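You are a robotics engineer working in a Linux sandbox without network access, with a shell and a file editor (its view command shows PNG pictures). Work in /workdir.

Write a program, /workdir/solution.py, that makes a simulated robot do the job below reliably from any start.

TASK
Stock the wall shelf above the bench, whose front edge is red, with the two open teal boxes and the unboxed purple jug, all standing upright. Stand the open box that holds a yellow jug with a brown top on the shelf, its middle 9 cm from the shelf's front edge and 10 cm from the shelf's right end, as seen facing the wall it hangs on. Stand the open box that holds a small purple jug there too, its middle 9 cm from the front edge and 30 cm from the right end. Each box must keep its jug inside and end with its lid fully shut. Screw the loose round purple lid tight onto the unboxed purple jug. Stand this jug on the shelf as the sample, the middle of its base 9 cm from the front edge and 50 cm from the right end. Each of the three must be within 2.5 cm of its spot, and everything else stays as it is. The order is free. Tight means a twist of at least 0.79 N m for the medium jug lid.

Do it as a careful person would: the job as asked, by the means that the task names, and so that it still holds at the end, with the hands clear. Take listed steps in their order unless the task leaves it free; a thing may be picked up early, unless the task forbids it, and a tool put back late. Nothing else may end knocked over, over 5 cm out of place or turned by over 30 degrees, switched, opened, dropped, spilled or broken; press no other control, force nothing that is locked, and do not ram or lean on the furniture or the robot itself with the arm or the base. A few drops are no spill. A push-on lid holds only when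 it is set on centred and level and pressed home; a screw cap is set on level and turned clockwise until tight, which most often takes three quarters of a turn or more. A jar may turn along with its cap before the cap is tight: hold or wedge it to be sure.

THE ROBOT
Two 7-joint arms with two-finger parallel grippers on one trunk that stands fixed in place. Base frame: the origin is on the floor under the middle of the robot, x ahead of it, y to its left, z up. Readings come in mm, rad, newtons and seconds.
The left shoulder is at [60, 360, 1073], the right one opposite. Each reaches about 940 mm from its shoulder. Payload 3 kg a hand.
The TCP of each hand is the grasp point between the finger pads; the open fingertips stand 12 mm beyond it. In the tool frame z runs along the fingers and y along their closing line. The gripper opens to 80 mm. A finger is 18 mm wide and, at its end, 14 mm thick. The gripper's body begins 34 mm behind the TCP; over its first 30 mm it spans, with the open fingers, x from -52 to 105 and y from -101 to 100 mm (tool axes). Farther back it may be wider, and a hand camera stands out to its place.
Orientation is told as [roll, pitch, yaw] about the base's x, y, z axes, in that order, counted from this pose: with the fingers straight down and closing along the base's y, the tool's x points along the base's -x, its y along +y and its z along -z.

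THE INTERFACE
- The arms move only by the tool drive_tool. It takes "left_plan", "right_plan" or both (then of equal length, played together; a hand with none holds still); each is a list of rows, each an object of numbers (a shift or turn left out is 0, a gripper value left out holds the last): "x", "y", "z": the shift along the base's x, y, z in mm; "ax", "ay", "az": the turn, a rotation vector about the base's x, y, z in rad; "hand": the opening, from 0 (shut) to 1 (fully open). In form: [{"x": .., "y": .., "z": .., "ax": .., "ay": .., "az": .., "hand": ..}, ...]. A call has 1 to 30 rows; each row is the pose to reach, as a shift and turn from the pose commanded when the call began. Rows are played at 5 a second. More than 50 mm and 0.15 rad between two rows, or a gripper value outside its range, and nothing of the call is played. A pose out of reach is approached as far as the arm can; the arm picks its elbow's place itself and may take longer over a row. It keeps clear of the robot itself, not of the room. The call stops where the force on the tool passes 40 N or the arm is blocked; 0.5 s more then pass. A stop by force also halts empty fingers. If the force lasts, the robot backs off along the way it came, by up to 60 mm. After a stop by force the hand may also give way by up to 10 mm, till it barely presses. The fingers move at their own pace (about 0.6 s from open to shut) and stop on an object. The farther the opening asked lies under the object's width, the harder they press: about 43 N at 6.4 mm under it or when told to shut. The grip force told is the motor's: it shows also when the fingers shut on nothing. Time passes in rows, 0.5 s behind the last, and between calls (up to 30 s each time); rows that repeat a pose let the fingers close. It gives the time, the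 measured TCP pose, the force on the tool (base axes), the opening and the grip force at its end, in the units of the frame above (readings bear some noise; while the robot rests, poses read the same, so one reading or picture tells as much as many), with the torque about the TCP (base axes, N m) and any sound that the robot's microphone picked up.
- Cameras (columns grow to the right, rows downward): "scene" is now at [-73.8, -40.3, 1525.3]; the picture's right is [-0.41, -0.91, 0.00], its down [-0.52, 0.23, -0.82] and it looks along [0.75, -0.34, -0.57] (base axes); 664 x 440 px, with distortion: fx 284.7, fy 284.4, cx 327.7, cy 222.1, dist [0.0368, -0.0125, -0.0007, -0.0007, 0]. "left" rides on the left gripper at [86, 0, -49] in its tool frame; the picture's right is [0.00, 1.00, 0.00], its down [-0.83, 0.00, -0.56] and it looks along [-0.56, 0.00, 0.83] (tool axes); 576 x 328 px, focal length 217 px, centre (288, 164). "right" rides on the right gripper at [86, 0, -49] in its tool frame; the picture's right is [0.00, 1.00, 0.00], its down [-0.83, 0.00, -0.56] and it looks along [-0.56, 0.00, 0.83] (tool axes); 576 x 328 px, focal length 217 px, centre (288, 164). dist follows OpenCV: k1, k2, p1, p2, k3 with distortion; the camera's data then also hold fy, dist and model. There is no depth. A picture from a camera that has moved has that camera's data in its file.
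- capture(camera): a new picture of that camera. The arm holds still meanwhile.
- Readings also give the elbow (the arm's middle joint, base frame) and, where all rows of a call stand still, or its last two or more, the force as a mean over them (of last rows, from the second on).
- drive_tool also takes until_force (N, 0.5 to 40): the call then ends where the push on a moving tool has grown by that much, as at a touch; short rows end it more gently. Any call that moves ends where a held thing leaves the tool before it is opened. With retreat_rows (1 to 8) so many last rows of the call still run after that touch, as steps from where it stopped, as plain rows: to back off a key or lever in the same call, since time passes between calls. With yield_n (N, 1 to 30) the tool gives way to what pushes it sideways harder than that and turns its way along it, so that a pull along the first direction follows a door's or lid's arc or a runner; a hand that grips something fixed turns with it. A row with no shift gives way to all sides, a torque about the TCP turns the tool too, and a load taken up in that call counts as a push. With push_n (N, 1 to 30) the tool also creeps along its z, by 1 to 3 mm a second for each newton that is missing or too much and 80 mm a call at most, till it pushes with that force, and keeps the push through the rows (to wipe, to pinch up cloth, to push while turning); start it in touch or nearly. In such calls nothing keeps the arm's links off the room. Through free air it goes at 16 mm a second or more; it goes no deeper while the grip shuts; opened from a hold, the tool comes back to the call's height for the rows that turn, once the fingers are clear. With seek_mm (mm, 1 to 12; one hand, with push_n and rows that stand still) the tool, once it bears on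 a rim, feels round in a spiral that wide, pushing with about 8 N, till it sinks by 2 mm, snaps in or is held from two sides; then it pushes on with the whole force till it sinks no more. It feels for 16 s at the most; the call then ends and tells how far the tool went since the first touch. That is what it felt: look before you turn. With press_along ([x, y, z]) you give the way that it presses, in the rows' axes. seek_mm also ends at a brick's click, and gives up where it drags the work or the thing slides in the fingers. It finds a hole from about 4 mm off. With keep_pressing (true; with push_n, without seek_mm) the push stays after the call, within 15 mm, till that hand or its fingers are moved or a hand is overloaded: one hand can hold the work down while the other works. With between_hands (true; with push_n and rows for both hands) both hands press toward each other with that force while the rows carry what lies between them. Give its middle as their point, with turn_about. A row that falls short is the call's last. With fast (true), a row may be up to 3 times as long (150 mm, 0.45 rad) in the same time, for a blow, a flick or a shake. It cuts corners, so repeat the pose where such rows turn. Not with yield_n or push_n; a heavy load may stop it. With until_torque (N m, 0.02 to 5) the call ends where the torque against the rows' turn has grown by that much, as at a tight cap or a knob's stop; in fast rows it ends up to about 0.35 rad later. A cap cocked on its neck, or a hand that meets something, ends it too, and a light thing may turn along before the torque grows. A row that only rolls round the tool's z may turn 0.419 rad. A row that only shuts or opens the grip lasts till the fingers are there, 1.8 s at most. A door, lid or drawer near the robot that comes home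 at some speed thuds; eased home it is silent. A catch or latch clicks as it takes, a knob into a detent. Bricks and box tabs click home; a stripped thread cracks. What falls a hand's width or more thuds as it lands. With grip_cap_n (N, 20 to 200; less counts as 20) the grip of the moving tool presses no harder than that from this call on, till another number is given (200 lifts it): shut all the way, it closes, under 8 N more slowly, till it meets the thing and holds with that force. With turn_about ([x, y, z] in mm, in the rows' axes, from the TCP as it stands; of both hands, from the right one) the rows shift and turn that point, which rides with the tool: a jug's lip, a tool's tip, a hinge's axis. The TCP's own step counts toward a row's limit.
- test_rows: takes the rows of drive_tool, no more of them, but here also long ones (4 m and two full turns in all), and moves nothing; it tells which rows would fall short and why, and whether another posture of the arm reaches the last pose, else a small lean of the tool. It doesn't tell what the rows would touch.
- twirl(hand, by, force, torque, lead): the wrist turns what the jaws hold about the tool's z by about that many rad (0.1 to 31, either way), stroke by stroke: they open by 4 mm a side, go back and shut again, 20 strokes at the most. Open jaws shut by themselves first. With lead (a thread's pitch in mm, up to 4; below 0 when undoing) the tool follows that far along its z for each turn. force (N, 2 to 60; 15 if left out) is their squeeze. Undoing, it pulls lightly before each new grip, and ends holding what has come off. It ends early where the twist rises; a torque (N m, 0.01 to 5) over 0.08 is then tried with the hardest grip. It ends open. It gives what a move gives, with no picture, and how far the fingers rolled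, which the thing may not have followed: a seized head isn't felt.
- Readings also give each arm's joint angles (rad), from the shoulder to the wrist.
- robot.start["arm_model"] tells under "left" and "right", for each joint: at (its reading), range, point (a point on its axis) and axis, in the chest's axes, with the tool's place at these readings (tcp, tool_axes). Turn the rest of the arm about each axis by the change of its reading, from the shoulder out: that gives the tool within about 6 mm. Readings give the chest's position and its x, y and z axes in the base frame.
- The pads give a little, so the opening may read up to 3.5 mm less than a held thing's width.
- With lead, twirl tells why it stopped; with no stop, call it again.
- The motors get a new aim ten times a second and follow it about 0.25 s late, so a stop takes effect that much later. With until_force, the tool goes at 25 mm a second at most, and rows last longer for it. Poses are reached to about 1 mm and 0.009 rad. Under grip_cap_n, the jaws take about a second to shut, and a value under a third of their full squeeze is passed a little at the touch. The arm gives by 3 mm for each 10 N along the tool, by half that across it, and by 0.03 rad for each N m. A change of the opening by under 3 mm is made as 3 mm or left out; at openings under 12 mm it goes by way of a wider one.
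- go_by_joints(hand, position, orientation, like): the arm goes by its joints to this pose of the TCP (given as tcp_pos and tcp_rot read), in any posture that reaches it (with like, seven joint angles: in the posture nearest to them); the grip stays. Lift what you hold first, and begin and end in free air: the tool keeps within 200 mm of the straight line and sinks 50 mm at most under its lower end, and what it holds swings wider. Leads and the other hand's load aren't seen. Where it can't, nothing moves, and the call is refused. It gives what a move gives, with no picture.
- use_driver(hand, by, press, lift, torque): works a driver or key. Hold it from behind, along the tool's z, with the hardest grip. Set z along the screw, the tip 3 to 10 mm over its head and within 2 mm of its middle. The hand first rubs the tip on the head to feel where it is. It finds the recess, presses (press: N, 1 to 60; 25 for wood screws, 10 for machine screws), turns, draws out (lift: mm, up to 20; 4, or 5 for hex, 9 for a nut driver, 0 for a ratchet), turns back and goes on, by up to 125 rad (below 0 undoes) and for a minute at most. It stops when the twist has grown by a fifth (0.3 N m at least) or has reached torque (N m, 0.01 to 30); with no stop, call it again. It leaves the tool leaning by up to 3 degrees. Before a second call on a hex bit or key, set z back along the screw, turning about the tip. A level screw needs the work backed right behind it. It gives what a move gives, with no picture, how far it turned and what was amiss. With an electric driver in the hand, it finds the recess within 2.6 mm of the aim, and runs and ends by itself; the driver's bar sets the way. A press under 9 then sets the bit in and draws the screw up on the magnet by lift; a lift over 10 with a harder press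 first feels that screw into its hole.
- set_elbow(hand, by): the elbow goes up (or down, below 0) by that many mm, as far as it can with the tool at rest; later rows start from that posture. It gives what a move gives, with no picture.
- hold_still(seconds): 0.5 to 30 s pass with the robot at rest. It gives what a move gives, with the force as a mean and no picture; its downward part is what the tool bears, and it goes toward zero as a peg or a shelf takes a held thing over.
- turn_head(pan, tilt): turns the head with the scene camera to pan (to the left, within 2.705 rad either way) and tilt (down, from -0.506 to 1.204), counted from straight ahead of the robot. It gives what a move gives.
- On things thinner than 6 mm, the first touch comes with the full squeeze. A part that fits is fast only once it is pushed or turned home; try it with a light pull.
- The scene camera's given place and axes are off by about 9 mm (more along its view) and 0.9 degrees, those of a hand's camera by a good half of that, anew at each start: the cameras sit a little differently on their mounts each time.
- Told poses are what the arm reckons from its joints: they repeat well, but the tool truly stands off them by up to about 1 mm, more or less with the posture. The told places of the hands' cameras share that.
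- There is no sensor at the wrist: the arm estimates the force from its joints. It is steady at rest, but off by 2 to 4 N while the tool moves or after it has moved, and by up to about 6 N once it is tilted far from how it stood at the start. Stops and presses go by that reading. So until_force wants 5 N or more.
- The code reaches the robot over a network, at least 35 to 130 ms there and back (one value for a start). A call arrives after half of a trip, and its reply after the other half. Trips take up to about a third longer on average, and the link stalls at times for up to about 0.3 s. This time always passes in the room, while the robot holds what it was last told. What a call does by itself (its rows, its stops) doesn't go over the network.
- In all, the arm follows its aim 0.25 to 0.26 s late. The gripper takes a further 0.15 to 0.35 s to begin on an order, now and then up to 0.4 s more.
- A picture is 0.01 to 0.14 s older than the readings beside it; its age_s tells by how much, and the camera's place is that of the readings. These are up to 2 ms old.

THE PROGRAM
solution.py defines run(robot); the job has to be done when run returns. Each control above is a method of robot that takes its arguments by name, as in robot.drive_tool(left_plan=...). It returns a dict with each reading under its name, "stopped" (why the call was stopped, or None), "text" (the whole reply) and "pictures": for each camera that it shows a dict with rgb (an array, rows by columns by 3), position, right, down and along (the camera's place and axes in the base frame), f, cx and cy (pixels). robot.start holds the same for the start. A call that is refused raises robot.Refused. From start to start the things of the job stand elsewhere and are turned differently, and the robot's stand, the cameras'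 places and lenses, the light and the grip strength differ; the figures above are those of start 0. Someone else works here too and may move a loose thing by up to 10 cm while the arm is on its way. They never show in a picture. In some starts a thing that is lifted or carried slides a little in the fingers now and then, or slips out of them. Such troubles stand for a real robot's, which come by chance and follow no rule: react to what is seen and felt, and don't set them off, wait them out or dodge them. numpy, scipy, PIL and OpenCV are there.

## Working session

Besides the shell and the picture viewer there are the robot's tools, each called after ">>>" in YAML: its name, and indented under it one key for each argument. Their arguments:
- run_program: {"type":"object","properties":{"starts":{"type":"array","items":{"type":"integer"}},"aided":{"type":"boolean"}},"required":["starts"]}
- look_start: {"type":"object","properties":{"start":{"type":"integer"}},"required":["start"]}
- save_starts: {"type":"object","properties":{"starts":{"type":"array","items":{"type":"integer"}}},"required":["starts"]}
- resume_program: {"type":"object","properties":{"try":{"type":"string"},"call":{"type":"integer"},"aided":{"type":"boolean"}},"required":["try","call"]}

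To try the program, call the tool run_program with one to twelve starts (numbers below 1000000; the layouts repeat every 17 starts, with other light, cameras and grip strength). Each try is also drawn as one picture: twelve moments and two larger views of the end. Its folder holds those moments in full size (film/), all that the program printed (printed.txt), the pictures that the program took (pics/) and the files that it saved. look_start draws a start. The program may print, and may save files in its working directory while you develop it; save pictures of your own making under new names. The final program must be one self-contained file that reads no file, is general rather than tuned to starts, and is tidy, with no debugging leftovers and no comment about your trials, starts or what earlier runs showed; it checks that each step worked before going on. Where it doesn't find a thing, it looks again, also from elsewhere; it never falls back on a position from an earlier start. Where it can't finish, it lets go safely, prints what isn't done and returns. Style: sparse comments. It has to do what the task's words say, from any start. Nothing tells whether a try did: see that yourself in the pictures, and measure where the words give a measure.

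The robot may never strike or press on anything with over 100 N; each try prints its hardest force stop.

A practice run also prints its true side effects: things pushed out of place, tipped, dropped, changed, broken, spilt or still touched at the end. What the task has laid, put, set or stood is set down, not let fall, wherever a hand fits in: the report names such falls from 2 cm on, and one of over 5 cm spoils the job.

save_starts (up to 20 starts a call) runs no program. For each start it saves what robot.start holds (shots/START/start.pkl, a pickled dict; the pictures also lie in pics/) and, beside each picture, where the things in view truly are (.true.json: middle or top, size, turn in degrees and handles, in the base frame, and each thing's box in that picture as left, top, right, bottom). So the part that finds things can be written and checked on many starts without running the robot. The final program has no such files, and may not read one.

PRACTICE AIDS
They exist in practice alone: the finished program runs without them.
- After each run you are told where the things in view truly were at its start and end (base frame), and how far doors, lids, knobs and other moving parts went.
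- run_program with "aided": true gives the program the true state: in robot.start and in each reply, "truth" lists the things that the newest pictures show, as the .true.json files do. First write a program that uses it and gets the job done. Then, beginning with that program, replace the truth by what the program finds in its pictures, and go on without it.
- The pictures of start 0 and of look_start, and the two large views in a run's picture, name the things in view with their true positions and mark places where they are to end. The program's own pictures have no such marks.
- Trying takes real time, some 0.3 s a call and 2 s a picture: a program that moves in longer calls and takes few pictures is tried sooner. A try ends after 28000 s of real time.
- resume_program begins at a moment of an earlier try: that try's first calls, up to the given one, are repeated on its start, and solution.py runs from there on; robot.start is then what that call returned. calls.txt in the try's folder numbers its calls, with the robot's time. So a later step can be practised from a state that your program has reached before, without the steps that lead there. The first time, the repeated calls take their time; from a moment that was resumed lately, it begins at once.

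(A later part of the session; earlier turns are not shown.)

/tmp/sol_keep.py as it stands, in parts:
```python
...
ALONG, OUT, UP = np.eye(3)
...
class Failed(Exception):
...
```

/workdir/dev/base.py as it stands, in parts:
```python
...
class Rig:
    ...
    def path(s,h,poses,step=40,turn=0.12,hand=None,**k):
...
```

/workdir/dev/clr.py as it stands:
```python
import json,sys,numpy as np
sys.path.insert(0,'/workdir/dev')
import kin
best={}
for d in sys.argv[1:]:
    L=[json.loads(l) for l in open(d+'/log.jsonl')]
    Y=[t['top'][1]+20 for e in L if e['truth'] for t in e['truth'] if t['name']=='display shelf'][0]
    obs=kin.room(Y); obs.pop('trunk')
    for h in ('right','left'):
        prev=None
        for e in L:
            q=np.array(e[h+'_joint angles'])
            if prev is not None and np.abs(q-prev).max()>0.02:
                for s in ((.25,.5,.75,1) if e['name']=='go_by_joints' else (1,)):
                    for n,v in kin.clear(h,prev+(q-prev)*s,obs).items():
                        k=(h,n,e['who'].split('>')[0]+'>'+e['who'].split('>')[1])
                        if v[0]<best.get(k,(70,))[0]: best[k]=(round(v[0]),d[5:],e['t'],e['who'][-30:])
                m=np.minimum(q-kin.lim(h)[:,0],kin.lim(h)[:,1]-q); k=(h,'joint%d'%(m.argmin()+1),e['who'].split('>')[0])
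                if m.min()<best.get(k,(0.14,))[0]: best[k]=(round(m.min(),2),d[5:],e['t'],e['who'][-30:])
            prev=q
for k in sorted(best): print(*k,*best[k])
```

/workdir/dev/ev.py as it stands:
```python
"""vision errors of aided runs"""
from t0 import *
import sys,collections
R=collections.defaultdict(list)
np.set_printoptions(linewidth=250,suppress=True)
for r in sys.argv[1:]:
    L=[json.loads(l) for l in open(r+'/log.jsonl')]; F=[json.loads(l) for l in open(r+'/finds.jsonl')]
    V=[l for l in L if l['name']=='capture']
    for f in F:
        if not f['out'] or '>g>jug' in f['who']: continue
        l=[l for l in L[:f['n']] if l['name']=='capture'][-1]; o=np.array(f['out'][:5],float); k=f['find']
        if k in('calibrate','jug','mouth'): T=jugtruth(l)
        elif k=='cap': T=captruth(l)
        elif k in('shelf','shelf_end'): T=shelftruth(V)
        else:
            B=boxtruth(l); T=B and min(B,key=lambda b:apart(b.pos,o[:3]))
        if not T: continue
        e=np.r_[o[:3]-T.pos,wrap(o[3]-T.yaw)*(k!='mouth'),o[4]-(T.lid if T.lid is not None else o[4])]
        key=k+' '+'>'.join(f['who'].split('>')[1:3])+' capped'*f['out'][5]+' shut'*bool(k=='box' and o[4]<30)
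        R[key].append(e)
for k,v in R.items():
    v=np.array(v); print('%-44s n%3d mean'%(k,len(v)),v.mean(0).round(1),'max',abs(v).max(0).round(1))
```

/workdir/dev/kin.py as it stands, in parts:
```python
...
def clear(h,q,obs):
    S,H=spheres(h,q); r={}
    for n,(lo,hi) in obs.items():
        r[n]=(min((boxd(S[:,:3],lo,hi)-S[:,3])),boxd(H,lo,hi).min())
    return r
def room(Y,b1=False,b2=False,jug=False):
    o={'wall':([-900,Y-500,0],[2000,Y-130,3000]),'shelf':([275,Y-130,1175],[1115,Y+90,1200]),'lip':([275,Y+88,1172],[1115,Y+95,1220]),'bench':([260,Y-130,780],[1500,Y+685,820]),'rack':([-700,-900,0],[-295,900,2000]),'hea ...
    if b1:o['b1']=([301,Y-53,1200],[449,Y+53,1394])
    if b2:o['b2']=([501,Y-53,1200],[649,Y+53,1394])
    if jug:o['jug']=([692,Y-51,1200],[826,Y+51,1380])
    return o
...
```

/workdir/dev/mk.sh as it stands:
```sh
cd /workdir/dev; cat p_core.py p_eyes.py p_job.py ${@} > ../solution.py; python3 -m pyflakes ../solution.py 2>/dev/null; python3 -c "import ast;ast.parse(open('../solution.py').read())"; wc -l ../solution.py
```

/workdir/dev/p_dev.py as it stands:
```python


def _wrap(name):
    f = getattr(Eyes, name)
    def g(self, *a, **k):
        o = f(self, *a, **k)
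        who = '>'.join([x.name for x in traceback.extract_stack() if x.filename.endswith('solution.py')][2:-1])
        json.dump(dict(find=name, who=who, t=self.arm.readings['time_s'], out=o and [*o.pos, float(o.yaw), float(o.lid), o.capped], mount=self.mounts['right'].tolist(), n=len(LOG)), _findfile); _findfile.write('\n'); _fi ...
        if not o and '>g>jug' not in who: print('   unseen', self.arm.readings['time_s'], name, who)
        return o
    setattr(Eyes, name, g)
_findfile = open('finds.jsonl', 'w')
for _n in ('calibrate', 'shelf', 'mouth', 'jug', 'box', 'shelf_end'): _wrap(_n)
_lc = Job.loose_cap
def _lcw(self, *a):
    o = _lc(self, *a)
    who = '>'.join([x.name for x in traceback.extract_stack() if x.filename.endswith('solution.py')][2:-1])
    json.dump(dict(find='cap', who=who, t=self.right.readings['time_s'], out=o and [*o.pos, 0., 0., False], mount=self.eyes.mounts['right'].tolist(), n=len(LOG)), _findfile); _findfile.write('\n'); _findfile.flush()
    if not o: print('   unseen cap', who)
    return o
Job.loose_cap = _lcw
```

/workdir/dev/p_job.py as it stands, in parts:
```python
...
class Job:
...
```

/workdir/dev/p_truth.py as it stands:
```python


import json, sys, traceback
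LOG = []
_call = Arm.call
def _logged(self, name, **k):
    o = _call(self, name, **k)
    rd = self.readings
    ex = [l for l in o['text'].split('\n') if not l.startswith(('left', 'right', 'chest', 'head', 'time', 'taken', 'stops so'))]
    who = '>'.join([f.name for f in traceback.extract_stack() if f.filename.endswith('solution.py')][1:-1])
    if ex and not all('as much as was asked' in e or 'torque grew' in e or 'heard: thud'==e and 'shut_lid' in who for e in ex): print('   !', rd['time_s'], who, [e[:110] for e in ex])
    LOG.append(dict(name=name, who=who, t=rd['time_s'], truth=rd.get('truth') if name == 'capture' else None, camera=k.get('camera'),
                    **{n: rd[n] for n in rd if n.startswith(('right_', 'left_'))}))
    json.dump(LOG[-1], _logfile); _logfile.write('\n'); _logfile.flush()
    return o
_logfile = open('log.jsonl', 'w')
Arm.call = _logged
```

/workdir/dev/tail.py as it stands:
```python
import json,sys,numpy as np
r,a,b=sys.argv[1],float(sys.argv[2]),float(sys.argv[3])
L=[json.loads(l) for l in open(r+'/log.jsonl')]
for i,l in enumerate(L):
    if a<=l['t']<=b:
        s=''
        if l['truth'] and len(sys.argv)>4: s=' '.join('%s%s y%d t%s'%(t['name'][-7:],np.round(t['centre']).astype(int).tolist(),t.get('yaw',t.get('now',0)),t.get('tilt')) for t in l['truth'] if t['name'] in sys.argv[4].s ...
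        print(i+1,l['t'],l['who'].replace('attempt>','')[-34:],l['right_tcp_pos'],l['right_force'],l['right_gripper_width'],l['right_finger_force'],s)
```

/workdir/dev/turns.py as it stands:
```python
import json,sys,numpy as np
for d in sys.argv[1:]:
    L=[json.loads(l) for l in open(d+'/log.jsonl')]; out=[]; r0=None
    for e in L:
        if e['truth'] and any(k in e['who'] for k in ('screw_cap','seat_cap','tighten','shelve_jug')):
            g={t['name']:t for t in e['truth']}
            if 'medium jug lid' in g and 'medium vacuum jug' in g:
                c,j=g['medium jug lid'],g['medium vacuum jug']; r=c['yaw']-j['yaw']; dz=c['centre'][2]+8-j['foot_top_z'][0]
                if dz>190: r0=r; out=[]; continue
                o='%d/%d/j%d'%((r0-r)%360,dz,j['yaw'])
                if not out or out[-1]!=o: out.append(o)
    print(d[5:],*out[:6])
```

>>> run_program:
  starts: [26,31,25,22]
  aided: true

```text
start 26: the program ran to its end; ended at 332 s after 196 calls; force stops 0; side effects: none; picture: runs/019_start26/film.png
truly, at the start (base frame, mm): small jug box middle [680.0, -300.0, 916.0], turned 180.0 degrees; display shelf top [695.0, -655.0, 1200.0], turned 90.0 degrees; small jug box lid middle [680.0, -388.0, 1053.0], turned to 133.7 degrees (shut 0.0, open 170.0); small jug box middle [420.0, -300.0, 916.0], turned 180.0 degrees; small jug box lid middle [420.0, -388.0, 1053.0], turned to 133.7 degrees (shut 0.0, open 170.0); medium vacuum jug middle [600.0, -178.0, 907.0], turned -180.0 degrees
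truly, at the end (base frame, mm): small jug box middle [577.0, -630.0, 1296.0], turned 179.0 degrees; display shelf top [695.0, -655.0, 1200.0], turned 90.0 degrees; small jug box lid middle [577.0, -629.0, 1391.0], turned to -0.0 degrees (shut 0.0, open 170.0); small jug box middle [378.0, -630.0, 1296.0], turned 180.0 degrees; small jug box lid middle [379.0, -629.0, 1391.0], turned to -0.0 degrees (shut 0.0, open 170.0); medium vacuum jug middle [773.0, -620.0, 1287.0], turned 93.0 degrees; small jug lid middle [394.0, -631.0, 1348.0], turned 180.0 degrees; small vacuum jug middle [378.0, -631.0, 1278.0], turned 180.0 degrees; small jug lid middle [593.0, -631.0, 1348.0], turned 179.0 degrees; small vacuum jug middle [576.0, -631.0, 1278.0], turned 179.0 degrees
truly, parts that move: small jug box lid turns from 0 (shut) to 170 (open) degrees: 133.7 at the start, 133.7 to 133.7 on the way, 133.7 at the end; small jug box lid turns from 0 (shut) to 170 (open) degrees: 133.7 at the start, 133.7 to 133.7 on the way, 133.7 at the end; shopping basket right handle turns from 90 (shut) to -12 (open) degrees: 90 at the start, 90 to 90 on the way, 90 at the end; small jug box lid turns from 0 (shut) to 170 (open) degrees: 133 at the start, 133 to 133 on the way, 133 at the end; small jug box lid turns from 0 (shut) to 170 (open) degrees: 133 at the start, 133 to 133 on the way, 133 at the end; small jug box lid turns from 0 (shut) to 170 (open) degrees: 132.8 at the start, 132.8 to 132.8 on the way, 132.8 at the end; small jug box lid turns from 0 (shut) to 170 (open) degrees: 132.7 at the start, 132.7 to 132.7 on the way, 132.7 at the end; small jug box lid turns from 0 (shut) to 170 (open) degrees: 132.5 at the start, 132.5 to 132.5 on the way, 132.5 at the end
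   ! 113.6 attempt>cap_jug>seat_cap>settle_cap ['the right tool went since the first touch: [0.1, 1.9, -8.2]', 'stopped in row 3 (right hand): it sank and bears again, or is held from two sides; the commanded pose is now t']
Done.

start 31: the program ran to its end; ended at 332 s after 198 calls; force stops 0; side effects: none; picture: runs/019_start31/film.png
truly, at the start (base frame, mm): small jug box middle [680.0, -300.0, 916.0], turned 180.0 degrees; display shelf top [695.0, -655.0, 1200.0], turned 90.0 degrees; small jug box lid middle [680.0, -388.0, 1053.0], turned to 133.7 degrees (shut 0.0, open 170.0); small jug box middle [420.0, -300.0, 916.0], turned 180.0 degrees; small jug box lid middle [420.0, -388.0, 1053.0], turned to 133.7 degrees (shut 0.0, open 170.0); medium vacuum jug middle [587.0, -181.0, 907.0], turned -180.0 degrees
truly, at the end (base frame, mm): small jug box middle [578.0, -628.0, 1296.0], turned 179.0 degrees; display shelf top [695.0, -655.0, 1200.0], turned 90.0 degrees; small jug box lid middle [578.0, -627.0, 1391.0], turned to -0.0 degrees (shut 0.0, open 170.0); small jug box middle [374.0, -628.0, 1296.0], turned 179.0 degrees; small jug box lid middle [374.0, -627.0, 1391.0], turned to -0.0 degrees (shut 0.0, open 170.0); medium vacuum jug middle [774.0, -618.0, 1287.0], turned 92.0 degrees; small jug lid middle [390.0, -628.0, 1348.0], turned 179.0 degrees; small vacuum jug middle [373.0, -628.0, 1278.0], turned 179.0 degrees; small jug lid middle [594.0, -628.0, 1348.0], turned 179.0 degrees; small vacuum jug middle [577.0, -628.0, 1278.0], turned 179.0 degrees
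truly, parts that move: small jug box lid turns from 0 (shut) to 170 (open) degrees: 133.7 at the start, 133.7 to 133.7 on the way, 133.7 at the end; small jug box lid turns from 0 (shut) to 170 (open) degrees: 133.7 at the start, 133.3 to 133.7 on the way, 133.3 at the end; shopping basket right handle turns from 90 (shut) to -12 (open) degrees: 90 at the start, 90 to 90 on the way, 90 at the end; small jug box lid turns from 0 (shut) to 170 (open) degrees: 132.1 at the start, 132.1 to 132.1 on the way, 132.1 at the end; small jug box lid turns from 0 (shut) to 170 (open) degrees: 132.1 at the start, 132.1 to 132.1 on the way, 132.1 at the end; small jug box lid turns from 0 (shut) to 170 (open) degrees: 131.9 at the start, 131.9 to 131.9 on the way, 131.9 at the end; small jug box lid turns from 0 (shut) to 170 (open) degrees: 131.8 at the start, 131.8 to 131.8 on the way, 131.8 at the end; small jug box lid turns from 0 (shut) to 170 (open) degrees: 131.6 at the start, 131.6 to 131.6 on the way, 131.6 at the end
   ! 112.2 attempt>cap_jug>seat_cap>settle_cap ['the right tool went since the first touch: [-0.6, -2.0, -7.6]', 'stopped in row 3 (right hand): it sank and bears again, or is held from two sides; the commanded pose is now t']
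Done.

start 25: the program ran to its end; ended at 333 s after 197 calls; force stops 0; side effects: none; picture: runs/019_start25/film.png
truly, at the start (base frame, mm): small jug box middle [680.0, -250.0, 916.0], turned 180.0 degrees; display shelf top [695.0, -605.0, 1200.0], turned 90.0 degrees; small jug box lid middle [680.0, -338.0, 1053.0], turned to 133.7 degrees (shut 0.0, open 170.0); small jug box middle [420.0, -250.0, 916.0], turned 180.0 degrees; small jug box lid middle [420.0, -338.0, 1053.0], turned to 133.7 degrees (shut 0.0, open 170.0); medium vacuum jug middle [602.0, -84.0, 907.0], turned -180.0 degrees
truly, at the end (base frame, mm): small jug box middle [579.0, -581.0, 1296.0], turned 180.0 degrees; display shelf top [695.0, -605.0, 1200.0], turned 90.0 degrees; small jug box lid middle [579.0, -579.0, 1391.0], turned to -0.0 degrees (shut 0.0, open 170.0); small jug box middle [375.0, -579.0, 1296.0], turned 179.0 degrees; small jug box lid middle [375.0, -578.0, 1391.0], turned to -0.0 degrees (shut 0.0, open 170.0); medium vacuum jug middle [775.0, -569.0, 1287.0], turned 93.0 degrees; small jug lid middle [390.0, -579.0, 1348.0], turned 179.0 degrees; small vacuum jug middle [374.0, -579.0, 1278.0], turned 179.0 degrees; small jug lid middle [594.0, -581.0, 1348.0], turned 180.0 degrees; small vacuum jug middle [578.0, -580.0, 1278.0], turned 180.0 degrees
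truly, parts that move: small jug box lid turns from 0 (shut) to 170 (open) degrees: 133.7 at the start, 133.7 to 133.7 on the way, 133.7 at the end; small jug box lid turns from 0 (shut) to 170 (open) degrees: 133.7 at the start, 133.7 to 133.7 on the way, 133.7 at the end; shopping basket right handle turns from 90 (shut) to -12 (open) degrees: 90 at the start, 90 to 90 on the way, 90 at the end; small jug box lid turns from 0 (shut) to 170 (open) degrees: 133.1 at the start, 133.1 to 133.1 on the way, 133.1 at the end; small jug box lid turns from 0 (shut) to 170 (open) degrees: 133.1 at the start, 133.1 to 133.1 on the way, 133.1 at the end; small jug box lid turns from 0 (shut) to 170 (open) degrees: 132.9 at the start, 132.9 to 132.9 on the way, 132.9 at the end; small jug box lid turns from 0 (shut) to 170 (open) degrees: 132.8 at the start, 132.8 to 132.8 on the way, 132.8 at the end; small jug box lid turns from 0 (shut) to 170 (open) degrees: 132.6 at the start, 132.6 to 132.6 on the way, 132.6 at the end
Done.

start 22: the program ran to its end; ended at 369 s after 218 calls; force stops 0; side effects: none; picture: runs/019_start22/film.png
truly, at the start (base frame, mm): small jug box middle [680.0, -250.0, 916.0], turned 180.0 degrees; display shelf top [695.0, -605.0, 1200.0], turned 90.0 degrees; small jug box lid middle [680.0, -338.0, 1053.0], turned to 133.7 degrees (shut 0.0, open 170.0); small jug box middle [420.0, -250.0, 916.0], turned 180.0 degrees; small jug box lid middle [420.0, -338.0, 1053.0], turned to 133.7 degrees (shut 0.0, open 170.0); medium vacuum jug middle [626.0, -116.0, 907.0], turned -180.0 degrees
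truly, at the end (base frame, mm): small jug box middle [576.0, -579.0, 1296.0], turned 180.0 degrees; display shelf top [695.0, -605.0, 1200.0], turned 90.0 degrees; small jug box lid middle [576.0, -578.0, 1391.0], turned to -0.0 degrees (shut 0.0, open 170.0); small jug box middle [376.0, -579.0, 1296.0], turned 179.0 degrees; small jug box lid middle [376.0, -578.0, 1391.0], turned to -0.0 degrees (shut 0.0, open 170.0); medium vacuum jug middle [776.0, -569.0, 1287.0], turned 92.0 degrees; small jug lid middle [392.0, -579.0, 1348.0], turned 179.0 degrees; small vacuum jug middle [375.0, -579.0, 1278.0], turned 179.0 degrees; small jug lid middle [592.0, -579.0, 1348.0], turned 180.0 degrees; small vacuum jug middle [575.0, -579.0, 1278.0], turned 180.0 degrees
truly, parts that move: small jug box lid turns from 0 (shut) to 170 (open) degrees: 133.7 at the start, 132.7 to 133.7 on the way, 132.7 at the end; small jug box lid turns from 0 (shut) to 170 (open) degrees: 133.7 at the start, 133.3 to 133.7 on the way, 133.3 at the end; shopping basket right handle turns from 90 (shut) to -12 (open) degrees: 90 at the start, 90 to 90 on the way, 90 at the end; small jug box lid turns from 0 (shut) to 170 (open) degrees: 132.6 at the start, 132.6 to 132.6 on the way, 132.6 at the end; small jug box lid turns from 0 (shut) to 170 (open) degrees: 132.4 at the start, 132.4 to 132.4 on the way, 132.4 at the end; small jug box lid turns from 0 (shut) to 170 (open) degrees: 132.3 at the start, 132.3 to 132.3 on the way, 132.3 at the end; small jug box lid turns from 0 (shut) to 170 (open) degrees: 132.1 at the start, 132.1 to 132.1 on the way, 132.1 at the end; small jug box lid turns from 0 (shut) to 170 (open) degrees: 132.1 at the start, 132.1 to 132.1 on the way, 132.1 at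 the end
Done.
```

```bash
cd /workdir/dev; python3 ev.py ../runs/019_*; python3 turns.py ../runs/019_*; python3 tail.py ../runs/019_start22 40 130 "medium vacuum jug" | grep ">look \|take>grip" | cut -c1-170
cat > p_inject.py <<'E'

FIRED = set()
def once(k):
    if k in FIRED: return False
    FIRED.add(k); print('   INJECT', k); return True
def _who(): return [f.name for f in traceback.extract_stack()]
# far jug: first pass of present_jug
_far = Job.far
Job.far = lambda self, t: _far(self, t) or ('far' not in FIRED and 'present_jug' in _who())
_rel = Job.release
def _release(self, o):
    if 'present_jug' in _who(): once('far')
    if 'pick_cap' in _who(): once('lean')
    _rel(self, o)
Job.release = _release
# leaning lid grip
_roomiest = Job.roomiest
def _rm(self, pos, choices, jug=False, enough=30):
    if 'pick_cap' in _who() and 'lean' not in FIRED: choices = [c for c in choices if c[0] and c[1] in (-30, -60, 180, 150)]
    return _roomiest(self, pos, choices, jug, enough)
Job.roomiest = _rm
# screwing interrupted
_rg = Job.regrip_cap
def _regrip(self, yaw):
    if once('screw'): raise Failed('injected')
    _rg(self, yaw)
Job.regrip_cap = _regrip
# off-spot placements, shallow grip, aborted carries
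_spot = Job.spot
Job.spot = lambda self, n, f=0.0: _spot(self, n, f) + np.array([-22, 8, 0]) * (('shelve_jug' in _who()) or ('shelve_box' in _who() and n == 'yellow'))
_take = Job.take
def _tk(self, pos, rot, widths, back=22):
    if 'shelve_box' in _who() and 'abortbox' in FIRED and once('shallow'): pos = pos + UP * 16
    _take(self, pos, rot, widths, back)
Job.take = _tk
_td = Job.touch_down
def _touch(self, pos):
    w = _who()
    if 'shelve_jug' in w and once('abortjug') or 'shelve_box' in w and once('abortbox'): raise Failed('injected')
    _td(self, pos)
Job.touch_down = _touch
E
sh mk.sh p_truth.py p_dev.py p_inject.py
```

```text
shelf find_shelf                             n  4 mean [ 0.1 -2.5 -0.2 -0.4  0. ] max [ 7.3  6.5 12.7  0.6  0. ]
mouth calibrate>search                       n  4 mean [ 31.7   3.8 -36.4   0.    0. ] max [49.2  9.2 50.9  0.   0. ]
mouth calibrate                              n 24 mean [ 1.2  2.6 -9.7  0.   0. ] max [13.1 14.  25.   0.   0. ]
calibrate calibrate                          n  4 mean [ 0.1 -0.2 -0.9  0.   0. ] max [1.4 1.8 1.6 0.  0. ]
shelf measure_shelf                          n  8 mean [18.1  0.1 -0.8  0.   0. ] max [25.   1.5  1.3  0.1  0. ]
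shelf_end measure_shelf                      n  8 mean [ 0.3  0.1 -0.8  0.   0. ] max [1.5 1.4 1.3 0.1 0. ]
box search                                   n  8 mean [-1.6  0.6 -0.4 -0.3 -2.4] max [4.6 6.9 1.1 1.7 4.8]
jug present_jug>look_at_jug                  n 10 mean [ 0.5 -0.2 -0.8  0.3  0. ] max [2.2 1.8 1.6 1.  0. ]
jug present_jug                              n  5 mean [-1.5 -0.8 -0.8  1.4  0. ] max [8.9 3.2 1.6 2.  0. ]
cap pick_cap>close_in                        n  4 mean [ 0.1 -0.6 -0.9  0.   0. ] max [1.1 2.  1.6 0.  0. ]
jug hold_handle>look_at_jug                  n  4 mean [ 0.4 -0.3 -0.9  0.8  0. ] max [2.  1.5 1.6 1.  0. ]
jug hold_handle                              n  4 mean [ 0.4 -0.4 -0.9  0.8  0. ] max [1.7 1.6 1.6 1.  0. ]
jug seat_cap>look_at_jug                     n  4 mean [ 0.2 -0.4 -0.9  0.2  0. ] max [1.1 1.6 1.6 1.  0. ]
jug screw_cap>regrip_cap capped              n  9 mean [ 1.  -0.6 -0.8 -0.2  0. ] max [3.  2.7 1.6 2.  0. ]
jug close_in capped                          n  5 mean [-0.2 -0.6 -0.9 -1.4  0. ] max [1.4 1.7 1.6 2.  0. ]
jug  capped                                  n  4 mean [-0.1 -0.2 -0.8 -0.5  0. ] max [0.6 1.7 1.3 1.  0. ]
box close_in                                 n 18 mean [-1.3 -0.3 -0.4  0.1 -1.9] max [5.1 2.2 1.1 0.3 4.3]
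box                                          n  8 mean [-1.3  1.  -0.3  2.   1.7] max [2.6 2.9 0.8 2.4 2.2]
box  shut                                    n  8 mean [ 0.8  2.9 -0.3 -0.7 -2. ] max [1.8 5.  0.8 1.5 2.4]
ns/019_start22 176/182/j109 351/180/j109 98/179/j110 107/179/j108
ns/019_start25 174/181/j110 341/179/j112 350/179/j108
ns/019_start26 177/181/j110 340/179/j110 348/179/j108
ns/019_start31 175/181/j110 339/179/j110 353/179/j107
31 42.3 survey>search>look [406.8, -194.1, 1299.4] [2.0, -0.6, -0.3] 80.1 0.0 uum jug[626, -116, 907] y-180 t0
32 42.3 survey>search>look [406.8, -194.1, 1299.4] [2.0, -0.6, -0.3] 80.1 0.0 uum jug[626, -116, 907] y-180 t0
33 42.3 survey>search>look [406.8, -194.1, 1299.4] [2.0, -0.6, -0.3] 80.1 0.0 uum jug[626, -116, 907] y-180 t0
37 51.0 sent_jug>look_at_jug>close_in>look [643.1, -115.7, 1105.0] [1.6, 0.6, 0.8] 80.1 0.0 uum jug[626, -116, 907] y-180 t0
41 55.3 cap_jug>present_jug>look [643.9, -115.7, 1045.8] [3.5, 1.4, -3.1] 80.1 0.0 uum jug[656, -105, 908] y-180 t0
45 59.4 sent_jug>look_at_jug>close_in>look [642.8, -116.5, 1104.6] [1.9, 0.7, 0.6] 80.1 0.1 uum jug[684, -93, 907] y179 t0
49 62.5 sent_jug>look_at_jug>close_in>look [701.2, -93.3, 1105.4] [2.3, 1.4, 0.8] 80.1 0.0 uum jug[684, -93, 907] y179 t0
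53 66.6 cap_jug>present_jug>look [701.3, -93.8, 1045.8] [2.2, 1.4, -0.2] 80.1 0.1 uum jug[684, -93, 907] y179 t0
56 71.6 cap_jug>present_jug>take>grip [701.1, -93.5, 990.8] [1.3, 0.9, -0.1] 62.4 32.5 
66 89.5 sent_jug>look_at_jug>close_in>look [641.6, -18.6, 1104.1] [1.2, 1.0, -1.3] 80.1 0.1 uum jug[635, -3, 907] y109 t0
70 97.0 cap_jug>pick_cap>close_in>look [421.8, -48.6, 885.5] [1.1, 1.7, 1.8] 80.1 0.1 uum jug[635, -3, 907] y109 t0
73 102.4 cap_jug>pick_cap>take>grip [420.6, -50.1, 834.7] [0.6, 2.5, -0.1] 70.2 32.8 
78 111.6 d_handle>look_at_jug>close_in>look [642.2, -18.1, 1104.6] [0.5, 2.0, 1.3] 70.2 33.1 uum jug[635, -3, 907] y109 t0
82 118.2 cap_jug>hold_handle>look [642.3, -18.1, 1104.5] [0.1, 1.1, -1.2] 70.2 32.5 uum jug[635, -3, 907] y109 t0
85 122.6 seat_cap>look_at_jug>close_in>look [642.5, -18.1, 1104.2] [0.1, 0.9, -1.5] 70.2 32.8 uum jug[636, -3, 907] y109 t0
1037 ../solution.py
```

>>> run_program:
  starts: [34,38]
  aided: true

```text
start 34: the program ran to its end; ended at 507 s after 309 calls; force stops 0; side effects: none; picture: runs/020_start34/film.png
truly, at the start (base frame, mm): small jug box middle [680.0, -200.0, 916.0], turned 180.0 degrees; display shelf top [695.0, -555.0, 1200.0], turned 90.0 degrees; small jug box lid middle [680.0, -288.0, 1053.0], turned to 133.7 degrees (shut 0.0, open 170.0); small jug box middle [420.0, -200.0, 916.0], turned 180.0 degrees; small jug box lid middle [420.0, -288.0, 1053.0], turned to 133.7 degrees (shut 0.0, open 170.0); medium vacuum jug middle [612.0, -34.0, 907.0], turned -180.0 degrees
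truly, at the end (base frame, mm): small jug box middle [580.0, -524.0, 1296.0], turned 177.0 degrees; display shelf top [695.0, -555.0, 1200.0], turned 90.0 degrees; small jug box lid middle [580.0, -523.0, 1391.0], turned to -0.0 degrees (shut 0.0, open 170.0); small jug box middle [378.0, -525.0, 1296.0], turned 177.0 degrees; small jug box lid middle [378.0, -524.0, 1391.0], turned to -0.0 degrees (shut 0.0, open 170.0); medium vacuum jug middle [773.0, -518.0, 1287.0], turned 96.0 degrees; small jug lid middle [393.0, -525.0, 1348.0], turned 177.0 degrees; small vacuum jug middle [377.0, -524.0, 1278.0], turned 177.0 degrees; small jug lid middle [595.0, -525.0, 1348.0], turned 177.0 degrees; small vacuum jug middle [579.0, -524.0, 1278.0], turned 177.0 degrees
truly, parts that move: small jug box lid turns from 0 (shut) to 170 (open) degrees: 133.7 at the start, 132.1 to 133.7 on the way, 132.1 at the end; small jug box lid turns from 0 (shut) to 170 (open) degrees: 133.7 at the start, 132.1 to 133.7 on the way, 132.1 at the end; shopping basket right handle turns from 90 (shut) to -12 (open) degrees: 90 at the start, 90 to 90 on the way, 90 at the end; small jug box lid turns from 0 (shut) to 170 (open) degrees: 132 at the start, 132 to 132 on the way, 132 at the end; small jug box lid turns from 0 (shut) to 170 (open) degrees: 131.8 at the start, 131.8 to 131.8 on the way, 131.8 at the end; small jug box lid turns from 0 (shut) to 170 (open) degrees: 131.7 at the start, 131.7 to 131.7 on the way, 131.7 at the end; small jug box lid turns from 0 (shut) to 170 (open) degrees: 131.6 at the start, 131.6 to 131.6 on the way, 131.6 at the end; small jug box lid turns from 0 (shut) to 170 (open) degrees: 131.5 at the start, 131.5 to 131.5 on the way, 131.5 at the end
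   INJECT far
   INJECT lean
   INJECT screw
screwing the lid on: injected
   INJECT abortjug
shelving the jug: injected
   INJECT abortbox
shelving the purple jug's box: injected
   INJECT shallow
Done.

start 38: the program ran to its end; ended at 512 s after 313 calls; force stops 0; side effects: none; picture: runs/020_start38/film.png
truly, at the start (base frame, mm): small jug box middle [680.0, -350.0, 916.0], turned 180.0 degrees; display shelf top [695.0, -705.0, 1200.0], turned 90.0 degrees; small jug box lid middle [680.0, -438.0, 1053.0], turned to 133.7 degrees (shut 0.0, open 170.0); small jug box middle [420.0, -350.0, 916.0], turned 180.0 degrees; small jug box lid middle [420.0, -438.0, 1053.0], turned to 133.7 degrees (shut 0.0, open 170.0); medium vacuum jug middle [622.0, -178.0, 907.0], turned -180.0 degrees
truly, at the end (base frame, mm): small jug box middle [578.0, -681.0, 1296.0], turned 180.0 degrees; small jug box lid middle [578.0, -680.0, 1391.0], turned to -0.0 degrees (shut 0.0, open 170.0); small jug box middle [378.0, -678.0, 1296.0], turned 177.0 degrees; small jug box lid middle [378.0, -677.0, 1391.0], turned to -0.0 degrees (shut 0.0, open 170.0); medium vacuum jug middle [771.0, -671.0, 1287.0], turned 94.0 degrees; small jug lid middle [393.0, -679.0, 1348.0], turned 178.0 degrees; small vacuum jug middle [377.0, -678.0, 1278.0], turned 178.0 degrees; small jug lid middle [594.0, -681.0, 1348.0], turned 180.0 degrees; small vacuum jug middle [577.0, -681.0, 1278.0], turned 180.0 degrees
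truly, parts that move: small jug box lid turns from 0 (shut) to 170 (open) degrees: 133.7 at the start, 133.7 to 133.7 on the way, 133.7 at the end; small jug box lid turns from 0 (shut) to 170 (open) degrees: 133.7 at the start, 133.7 to 133.7 on the way, 133.7 at the end; shopping basket right handle turns from 90 (shut) to -12 (open) degrees: 90 at the start, 90 to 90 on the way, 90 at the end; small jug box lid turns from 0 (shut) to 170 (open) degrees: 133.2 at the start, 130.7 to 133.2 on the way, 130.7 at the end; small jug box lid turns from 0 (shut) to 170 (open) degrees: 133.2 at the start, 133.2 to 133.2 on the way, 133.2 at the end; small jug box lid turns from 0 (shut) to 170 (open) degrees: 133 at the start, 133 to 133 on the way, 133 at the end; small jug box lid turns from 0 (shut) to 170 (open) degrees: 132.9 at the start, 132.9 to 132.9 on the way, 132.9 at the end; small jug box lid turns from 0 (shut) to 170 (open) degrees: 132.7 at the start, 132.7 to 132.7 on the way, 132.7 at the end
   INJECT far
   INJECT lean
   ! 153.4 attempt>cap_jug>seat_cap>settle_cap ['the right tool went since the first touch: [1.1, 1.2, -8.3]', 'stopped in row 3 (right hand): it sank and bears again, or is held from two sides; the commanded pose is now t']
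   INJECT screw
screwing the lid on: injected
   INJECT abortjug
shelving the jug: injected
   INJECT abortbox
shelving the purple jug's box: injected
   INJECT shallow
Done.
```

```bash
cd /workdir; cat > dev/twist.py <<'E'
import json,sys,itertools
for r in sys.argv[1:]:
    L=[json.loads(l) for l in open(r+'/log.jsonl')]
    T=[l for l in L if 'tighten' in l['who']]
    o=[]
    for k,g in itertools.groupby(L,key=lambda l:'touch_down' in l['who']):
        g=list(g)
        if k: o.append('%.0f'%(g[-1]['right_tcp_pos'][2])+('/%d'%len(g))*(len(g)!=2))
    print(r[-9:],'F%.0f'%(T[0]['right_finger_force'] if T else 0),' '.join('%.2f'%l['right_moment'][2] for l in T),'|',*o)
E
python3 dev/twist.py runs/017_* runs/019_* runs/020_*; cd dev; python3 turns.py ../runs/020_*; python3 clr.py ../runs/020_*;  python3 tail.py ../runs/020_start38 240 520 "small jug box,medium vacuum jug" | grep "check_jug>look\|shut_lid>look" | cut -c1-230
```

```text
7_start19 F25 0.06 0.50 0.76 0.74 0.89 1.06 1.10 0.90 1.01 1.16 1.17 1.22 | 990 1370 1372 1372 1372 1372
7_start22 F33 0.12 0.78 0.94 1.02 1.05 1.19 | 990 1370 1373 1373 1373 1372
7_start25 F32 0.03 0.74 0.89 0.86 1.07 1.05 1.24 | 1370 1372 1372 1372 1372
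7_start26 F38 0.23 0.90 1.05 1.13 1.21 | 990 1371 1373 1373
7_start27 F35 0.08 0.67 0.78 0.95 0.96 1.09 1.27 | 992 1373 1374 1374 1374 1374
7_start28 F43 0.36 0.79 0.83 0.94 1.06 1.24 | 992 1373 1374 1374 1375 1375
7_start30 F33 0.25 0.79 0.86 1.00 1.08 1.17 1.28 | 990 1370 1371 1371 1372 1372
7_start31 F0  | 989 1372 1372 1372 1372
7_start32 F43 0.01 0.75 0.95 1.13 1.16 1.25 | 991 1370 1372 1372 1372 1373
7_start33 F27 0.01 0.60 0.69 0.83 1.08 1.05 1.19 | 990 1371 1372 1372 1373 1373
9_start22 F33 0.02 0.68 0.76 0.84 0.97 1.10 1.14 1.31 | 991 1371 1373 1373 1372/3 1373
9_start25 F32 0.07 0.76 0.79 0.92 1.10 1.10 1.06 1.24 | 990 1371 1372 1372 1372 1372/3
9_start26 F38 0.21 0.77 0.96 0.99 1.12 1.22 | 990 1371 1372 1372 1372 1372
9_start31 F37 0.09 0.52 0.59 0.74 0.70 0.87 0.88 0.96 1.15 1.25 | 989 1370 1371 1371 1371 1371
0_start34 F38 0.12 0.79 0.96 1.02 1.12 1.24 | 990 989 835 990 1371 1372 992 1388 1388 1373 1373 1372
0_start38 F37 -0.15 0.47 0.64 0.74 0.88 0.87 1.03 1.18 1.10 1.26 | 990 990 835 990 1370 1370 992 1387 1387 1372 1372 1371
ns/020_start34 341/179/j111 349/179/j110
ns/020_start38 342/179/j113 352/179/j110 352/179/j109
right head attempt>shelve_box 23 ns/020_start38 443.8 attempt>shelve_box>carry>drive
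right head attempt>shut_lid 22 ns/020_start38 492.9 attempt>shut_lid>move>drive
right post attempt>shut_lid -7 ns/020_start34 465.0 attempt>shut_lid>move>drive
right rack attempt>shut_lid 67 ns/020_start34 500.2 attempt>shut_lid>drive
right wall attempt>shelve_box 65 ns/020_start38 396.6 attempt>shelve_box>drive
right wall attempt>shut_lid 52 ns/020_start38 499.3 attempt>shut_lid>move>drive
198 311.8 check_jug>look [734.6, -659.3, 1418.4] [0.5, -0.9, -0.2] 80.0 0.1 jug box[680, -350, 916] y180 t0 jug box[420, -350, 916] y180 t0 uum jug[751, -662, 1287] y94 t0
208 324.6 check_jug>look [734.3, -658.7, 1418.8] [0.4, -0.3, 0.4] 80.0 0.0 jug box[680, -350, 916] y180 t0 jug box[420, -350, 916] y180 t0 uum jug[771, -671, 1287] y94 t0
257 409.8 shut_lid>look [442.7, -637.4, 1484.6] [1.6, -0.7, -0.1] 0.0 28.5 jug box[578, -682, 1296] y-180 t0 jug box[420, -350, 916] y180 t0 uum jug[771, -671, 1287] y94 t0
264 422.1 shut_lid>look [444.6, -637.6, 1482.8] [-0.2, -1.9, 2.3] 0.0 28.8 jug box[578, -681, 1296] y180 t0 jug box[420, -350, 916] y180 t0 uum jug[771, -671, 1287] y94 t0
292 471.2 shut_lid>look [244.6, -636.7, 1483.0] [2.1, 1.0, 2.2] 0.0 28.8 jug box[578, -681, 1296] y180 t0 jug box[353, -673, 1296] y180 t0 uum jug[771, -671, 1287] y94 t0
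305 495.2 shut_lid>look [244.7, -636.8, 1483.5] [4.1, -0.9, 1.1] 0.0 28.8 jug box[578, -681, 1296] y180 t0 jug box[377, -682, 1296] y-180 t0 uum jug[771, -671, 1287] y94 t0
312 507.8 shut_lid>look [244.4, -636.9, 1483.1] [3.1, 0.1, 1.4] 0.0 28.7 jug box[578, -681, 1296] y180 t0 jug box[378, -678, 1296] y177 t0 uum jug[771, -671, 1287] y94 t0
```

```bash
cd /workdir; grep -n "def clear" -A14 dev/kin.py; python3 - <<'E'
import json,sys,numpy as np
sys.path.insert(0,'dev'); import kin
for r in ('020_start34','017_start33','016_start12','017_start25'):
    L=[json.loads(l) for l in open('runs/%s/log.jsonl'%r)]
    Y=[t['top'][1]+20 for e in L if e['truth'] for t in e['truth'] if t['name']=='display shelf'][0]
    S=[l for l in L if 'shut_lid' in l['who']][-9:]
    print(r)
    for l in S:
        c=kin.clear('right',np.array(l['right_joint angles']),kin.room(Y))
        print(' ',l['t'],np.round(l['right_tcp_pos']),np.round(l['right_elbow']),np.round(l['right_joint angles'],1),l['right_force'],{k:round(v[0]) for k,v in c.items() if v[0]<60 and k in('post','head','rack')})
E
```

```text
58:def clear(h,q,obs):
59-    S,H=spheres(h,q); r={}
60-    for n,(lo,hi) in obs.items():
61-        r[n]=(min((boxd(S[:,:3],lo,hi)-S[:,3])),boxd(H,lo,hi).min())
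62-    return r
63-def room(Y,b1=False,b2=False,jug=False):
64-    o={'wall':([-900,Y-500,0],[2000,Y-130,3000]),'shelf':([275,Y-130,1175],[1115,Y+90,1200]),'lip':([275,Y+88,1172],[1115,Y+95,1220]),'bench':([260,Y-130,780],[1500,Y+685,820]),'rack':([-700,-900,0],[-295,900,2000]),'head':([-230,-130,1490],[-65,90,1620]),'post':([-205,-25,700],[-155,25,1500]),'trunk':([-250,-330,0],[130,330,960])}
65-    if b1:o['b1']=([301,Y-53,1200],[449,Y+53,1394])
66-    if b2:o['b2']=([501,Y-53,1200],[649,Y+53,1394])
67-    if jug:o['jug']=([692,Y-51,1200],[826,Y+51,1380])
68-    return o
69-def tool(tilt,yaw,roll=0):
70-    return Rot.from_euler('zyz',np.radians([roll,-tilt,yaw])).as_matrix()@np.diag([-1.,1,-1])
020_start34
  489.2 [ 243. -485. 1485.] [-114. -112. 1195.] [-0.9 -1.4  0.   2.5  0.6  0.8  1.1] [1.7, -1.4, -0.2] {'post': -5}
  491.6 [ 275. -621. 1453.] [-113. -182. 1285.] [-0.8 -1.1 -0.1  2.5  0.7  0.5  0.8] [2.2, -1.9, -1.0] {}
  493.2 [ 303. -622. 1452.] [-106. -193. 1299.] [-0.8 -1.1 -0.   2.5  0.7  0.5  0.8] [0.2, -1.4, -0.5] {}
  496.4 [ 308. -516. 1425.] [-120. -132. 1222.] [-0.9 -1.3  0.2  2.7  0.7  0.5  1. ] [1.8, -3.2, 0.8] {'post': 27}
  500.2 [ 308. -510. 1408.] [-126. -129. 1209.] [-0.8 -1.4  0.2  2.7  0.8  0.5  1. ] [1.8, -3.4, 3.1] {'post': 22}
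  500.9 [ 308. -511. 1437.] [-116. -130. 1224.] [-0.9 -1.3  0.2  2.6  0.7  0.6  1. ] [0.9, -1.4, -0.7] {'post': 25}
  502.1 [ 244. -484. 1485.] [-120. -116. 1194.] [-0.9 -1.4  0.   2.5  0.6  0.8  1.1] [1.3, -2.5, -0.5] {'post': -3}
  502.1 [ 244. -484. 1485.] [-120. -116. 1194.] [-0.9 -1.4  0.   2.5  0.6  0.8  1.1] [1.3, -2.5, -0.5] {'post': -3}
  506.8 [ 374. -290. 1453.] [ -39. -307. 1380.] [-0.3 -0.6  0.3  1.6  0.2  1.9  0. ] [0.1, -0.6, 0.4] {}
017_start33
  342.2 [ 242. -486. 1484.] [ -94.  -99. 1195.] [-1.  -1.4  0.1  2.5  0.7  0.9  1. ] [0.2, 0.5, -2.8] {'post': -5}
  344.6 [ 273. -623. 1455.] [ -99. -173. 1288.] [-0.9 -1.1 -0.1  2.5  0.8  0.6  0.7] [1.2, 2.2, -1.5] {'post': 59}
  346.2 [ 301. -623. 1455.] [ -90. -180. 1300.] [-0.9 -1.1 -0.   2.5  0.8  0.5  0.7] [0.1, -1.7, -2.3] {'head': 54}
  349.4 [ 305. -521. 1425.] [-104. -120. 1222.] [-0.9 -1.3  0.2  2.7  0.8  0.6  0.9] [4.6, 0.6, -2.1] {'post': 23}
  353.0 [ 306. -515. 1408.] [-110. -117. 1209.] [-0.9 -1.4  0.2  2.7  0.8  0.6  0.9] [3.7, 0.1, -2.2] {'post': 17}
  353.8 [ 306. -516. 1438.] [-101. -119. 1224.] [-0.9 -1.3  0.2  2.6  0.8  0.6  1. ] [3.3, 0.8, -4.2] {'post': 22}
  354.9 [ 242. -486. 1484.] [-105. -106. 1195.] [-1.  -1.4  0.   2.5  0.7  0.8  1. ] [2.4, 0.5, -2.0] {'post': -7}
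  354.9 [ 242. -486. 1484.] [-105. -106. 1195.] [-1.  -1.4  0.   2.5  0.7  0.8  1. ] [2.4, 0.5, -2.0] {'post': -7}
  359.6 [ 374. -291. 1452.] [ -38. -296. 1378.] [-0.4 -0.6  0.3  1.6  0.2  1.9 -0. ] [0.7, 0.2, 0.2] {}
016_start12
  300.9 [ 244. -486. 1484.] [ -99. -102. 1196.] [-1.  -1.4  0.1  2.5  0.7  0.9  1. ] [-3.7, -1.3, -0.3] {'post': -6}
  303.3 [ 275. -622. 1454.] [-102. -175. 1288.] [-0.9 -1.1 -0.1  2.5  0.8  0.6  0.7] [-4.3, -1.9, -0.4] {}
  305.0 [ 304. -622. 1454.] [ -94. -184. 1301.] [-0.9 -1.1 -0.   2.5  0.8  0.5  0.8] [-5.3, -1.1, -0.1] {'head': 55}
  308.1 [ 309. -520. 1424.] [-108. -124. 1223.] [-0.9 -1.3  0.2  2.7  0.8  0.6  0.9] [-4.0, -2.8, 0.9] {'post': 24}
  311.6 [ 308. -515. 1408.] [-114. -121. 1212.] [-0.9 -1.4  0.2  2.7  0.8  0.5  0.9] [-3.8, -3.1, 2.5] {'post': 20}
  312.3 [ 308. -515. 1438.] [-105. -123. 1226.] [-0.9 -1.3  0.2  2.6  0.8  0.6  1. ] [-4.7, -1.6, -1.2] {'post': 23}
  313.5 [ 244. -486. 1483.] [-107. -108. 1196.] [-1.  -1.4  0.1  2.5  0.7  0.8  1. ] [-2.4, -0.6, -0.6] {'post': -6}
  313.5 [ 244. -486. 1483.] [-107. -108. 1196.] [-1.  -1.4  0.1  2.5  0.7  0.8  1. ] [-2.4, -0.6, -0.6] {'post': -6}
  318.3 [ 374. -291. 1452.] [ -40. -295. 1377.] [-0.4 -0.6  0.3  1.6  0.2  1.9 -0. ] [-1.3, -1.9, -0.8] {}
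017_start25
  321.9 [ 245. -537. 1484.] [ -70. -106. 1231.] [-1.1 -1.3  0.   2.5  0.8  0.9  0.8] [1.5, -0.3, -1.7] {'post': 25}
  324.3 [ 275. -672. 1456.] [ -66. -188. 1321.] [-1.  -1.  -0.1  2.4  0.9  0.6  0.5] [0.6, -1.8, -0.9] {'head': 40}
  326.1 [ 304. -672. 1455.] [ -57. -197. 1331.] [-1.  -0.9 -0.   2.4  1.   0.6  0.6] [0.1, 0.2, -0.4] {'head': 37}
  329.2 [ 308. -571. 1424.] [ -78. -130. 1259.] [-1.  -1.2  0.1  2.6  1.   0.6  0.7] [0.9, -1.7, -0.9] {'post': 40}
  332.8 [ 309. -566. 1408.] [ -83. -126. 1251.] [-1.  -1.2  0.1  2.6  1.   0.6  0.7] [1.4, -1.9, 1.9] {'post': 37}
  333.6 [ 308. -566. 1438.] [ -74. -129. 1261.] [-1.  -1.2  0.1  2.6  0.9  0.6  0.8] [0.0, -1.6, -3.2] {'post': 40}
  334.8 [ 245. -537. 1484.] [ -77. -109. 1231.] [-1.1 -1.3  0.   2.5  0.8  0.8  0.9] [-0.8, -1.1, -0.9] {'post': 21}
  334.8 [ 245. -537. 1484.] [ -77. -109. 1231.] [-1.1 -1.3  0.   2.5  0.8  0.8  0.9] [-0.8, -1.1, -0.9] {'post': 21}
  339.6 [ 375. -342. 1453.] [ -34. -288. 1377.] [-0.5 -0.6  0.3  1.6  0.2  1.9 -0.2] [-0.8, -0.8, 0.3] {}
```

```bash
cd /workdir; python3 - <<'E'
import json,glob,numpy as np,os
for r in sorted(glob.glob('/workdir/runs/0*')):
    if not os.path.exists(r+'/log.jsonl'): continue
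    L=[json.loads(l) for l in open(r+'/log.jsonl')]
    for a,b in zip(L,L[1:]):
        if 'right_finger_force' not in a or b['name']!='drive_tool' or 'grip' in b['who'].split('>')[-1] or 'release' in b['who']: continue
        if a['right_finger_force']>15 and a['right_gripper_width']>1 and abs(a['right_gripper_width']-b['right_gripper_width'])>1.5:
            print(r[-11:],b['t'],'dt %.1f'%(b['t']-a['t']),b['who'][-30:],a['right_gripper_width'],b['right_gripper_width'],'z',a['right_tcp_pos'][2],b['right_tcp_pos'][2])
E
```

```text
/013_start3 66.7 dt 2.0 _jug>pick_cap>carry>move>drive 70.4 0.0 z 854.5 954.8
/013_start4 65.1 dt 2.5 _jug>pick_cap>carry>move>drive 70.4 20.5 z 854.1 1042.9
/016_start4 55.0 dt 2.4 ap_jug>present_jug>carry>drive 62.3 0.0 z 1005.8 1007.4
/016_start7 269.4 dt 1.4 attempt>shelve_box>carry>drive 2.9 0.0 z 1008.9 1108.1
017_start25 58.3 dt 2.3 ap_jug>present_jug>carry>drive 62.3 12.2 z 1004.2 1005.4
017_start26 222.0 dt 1.0 attempt>shelve_box>carry>drive 2.7 5.9 z 991.2 1009.0
```

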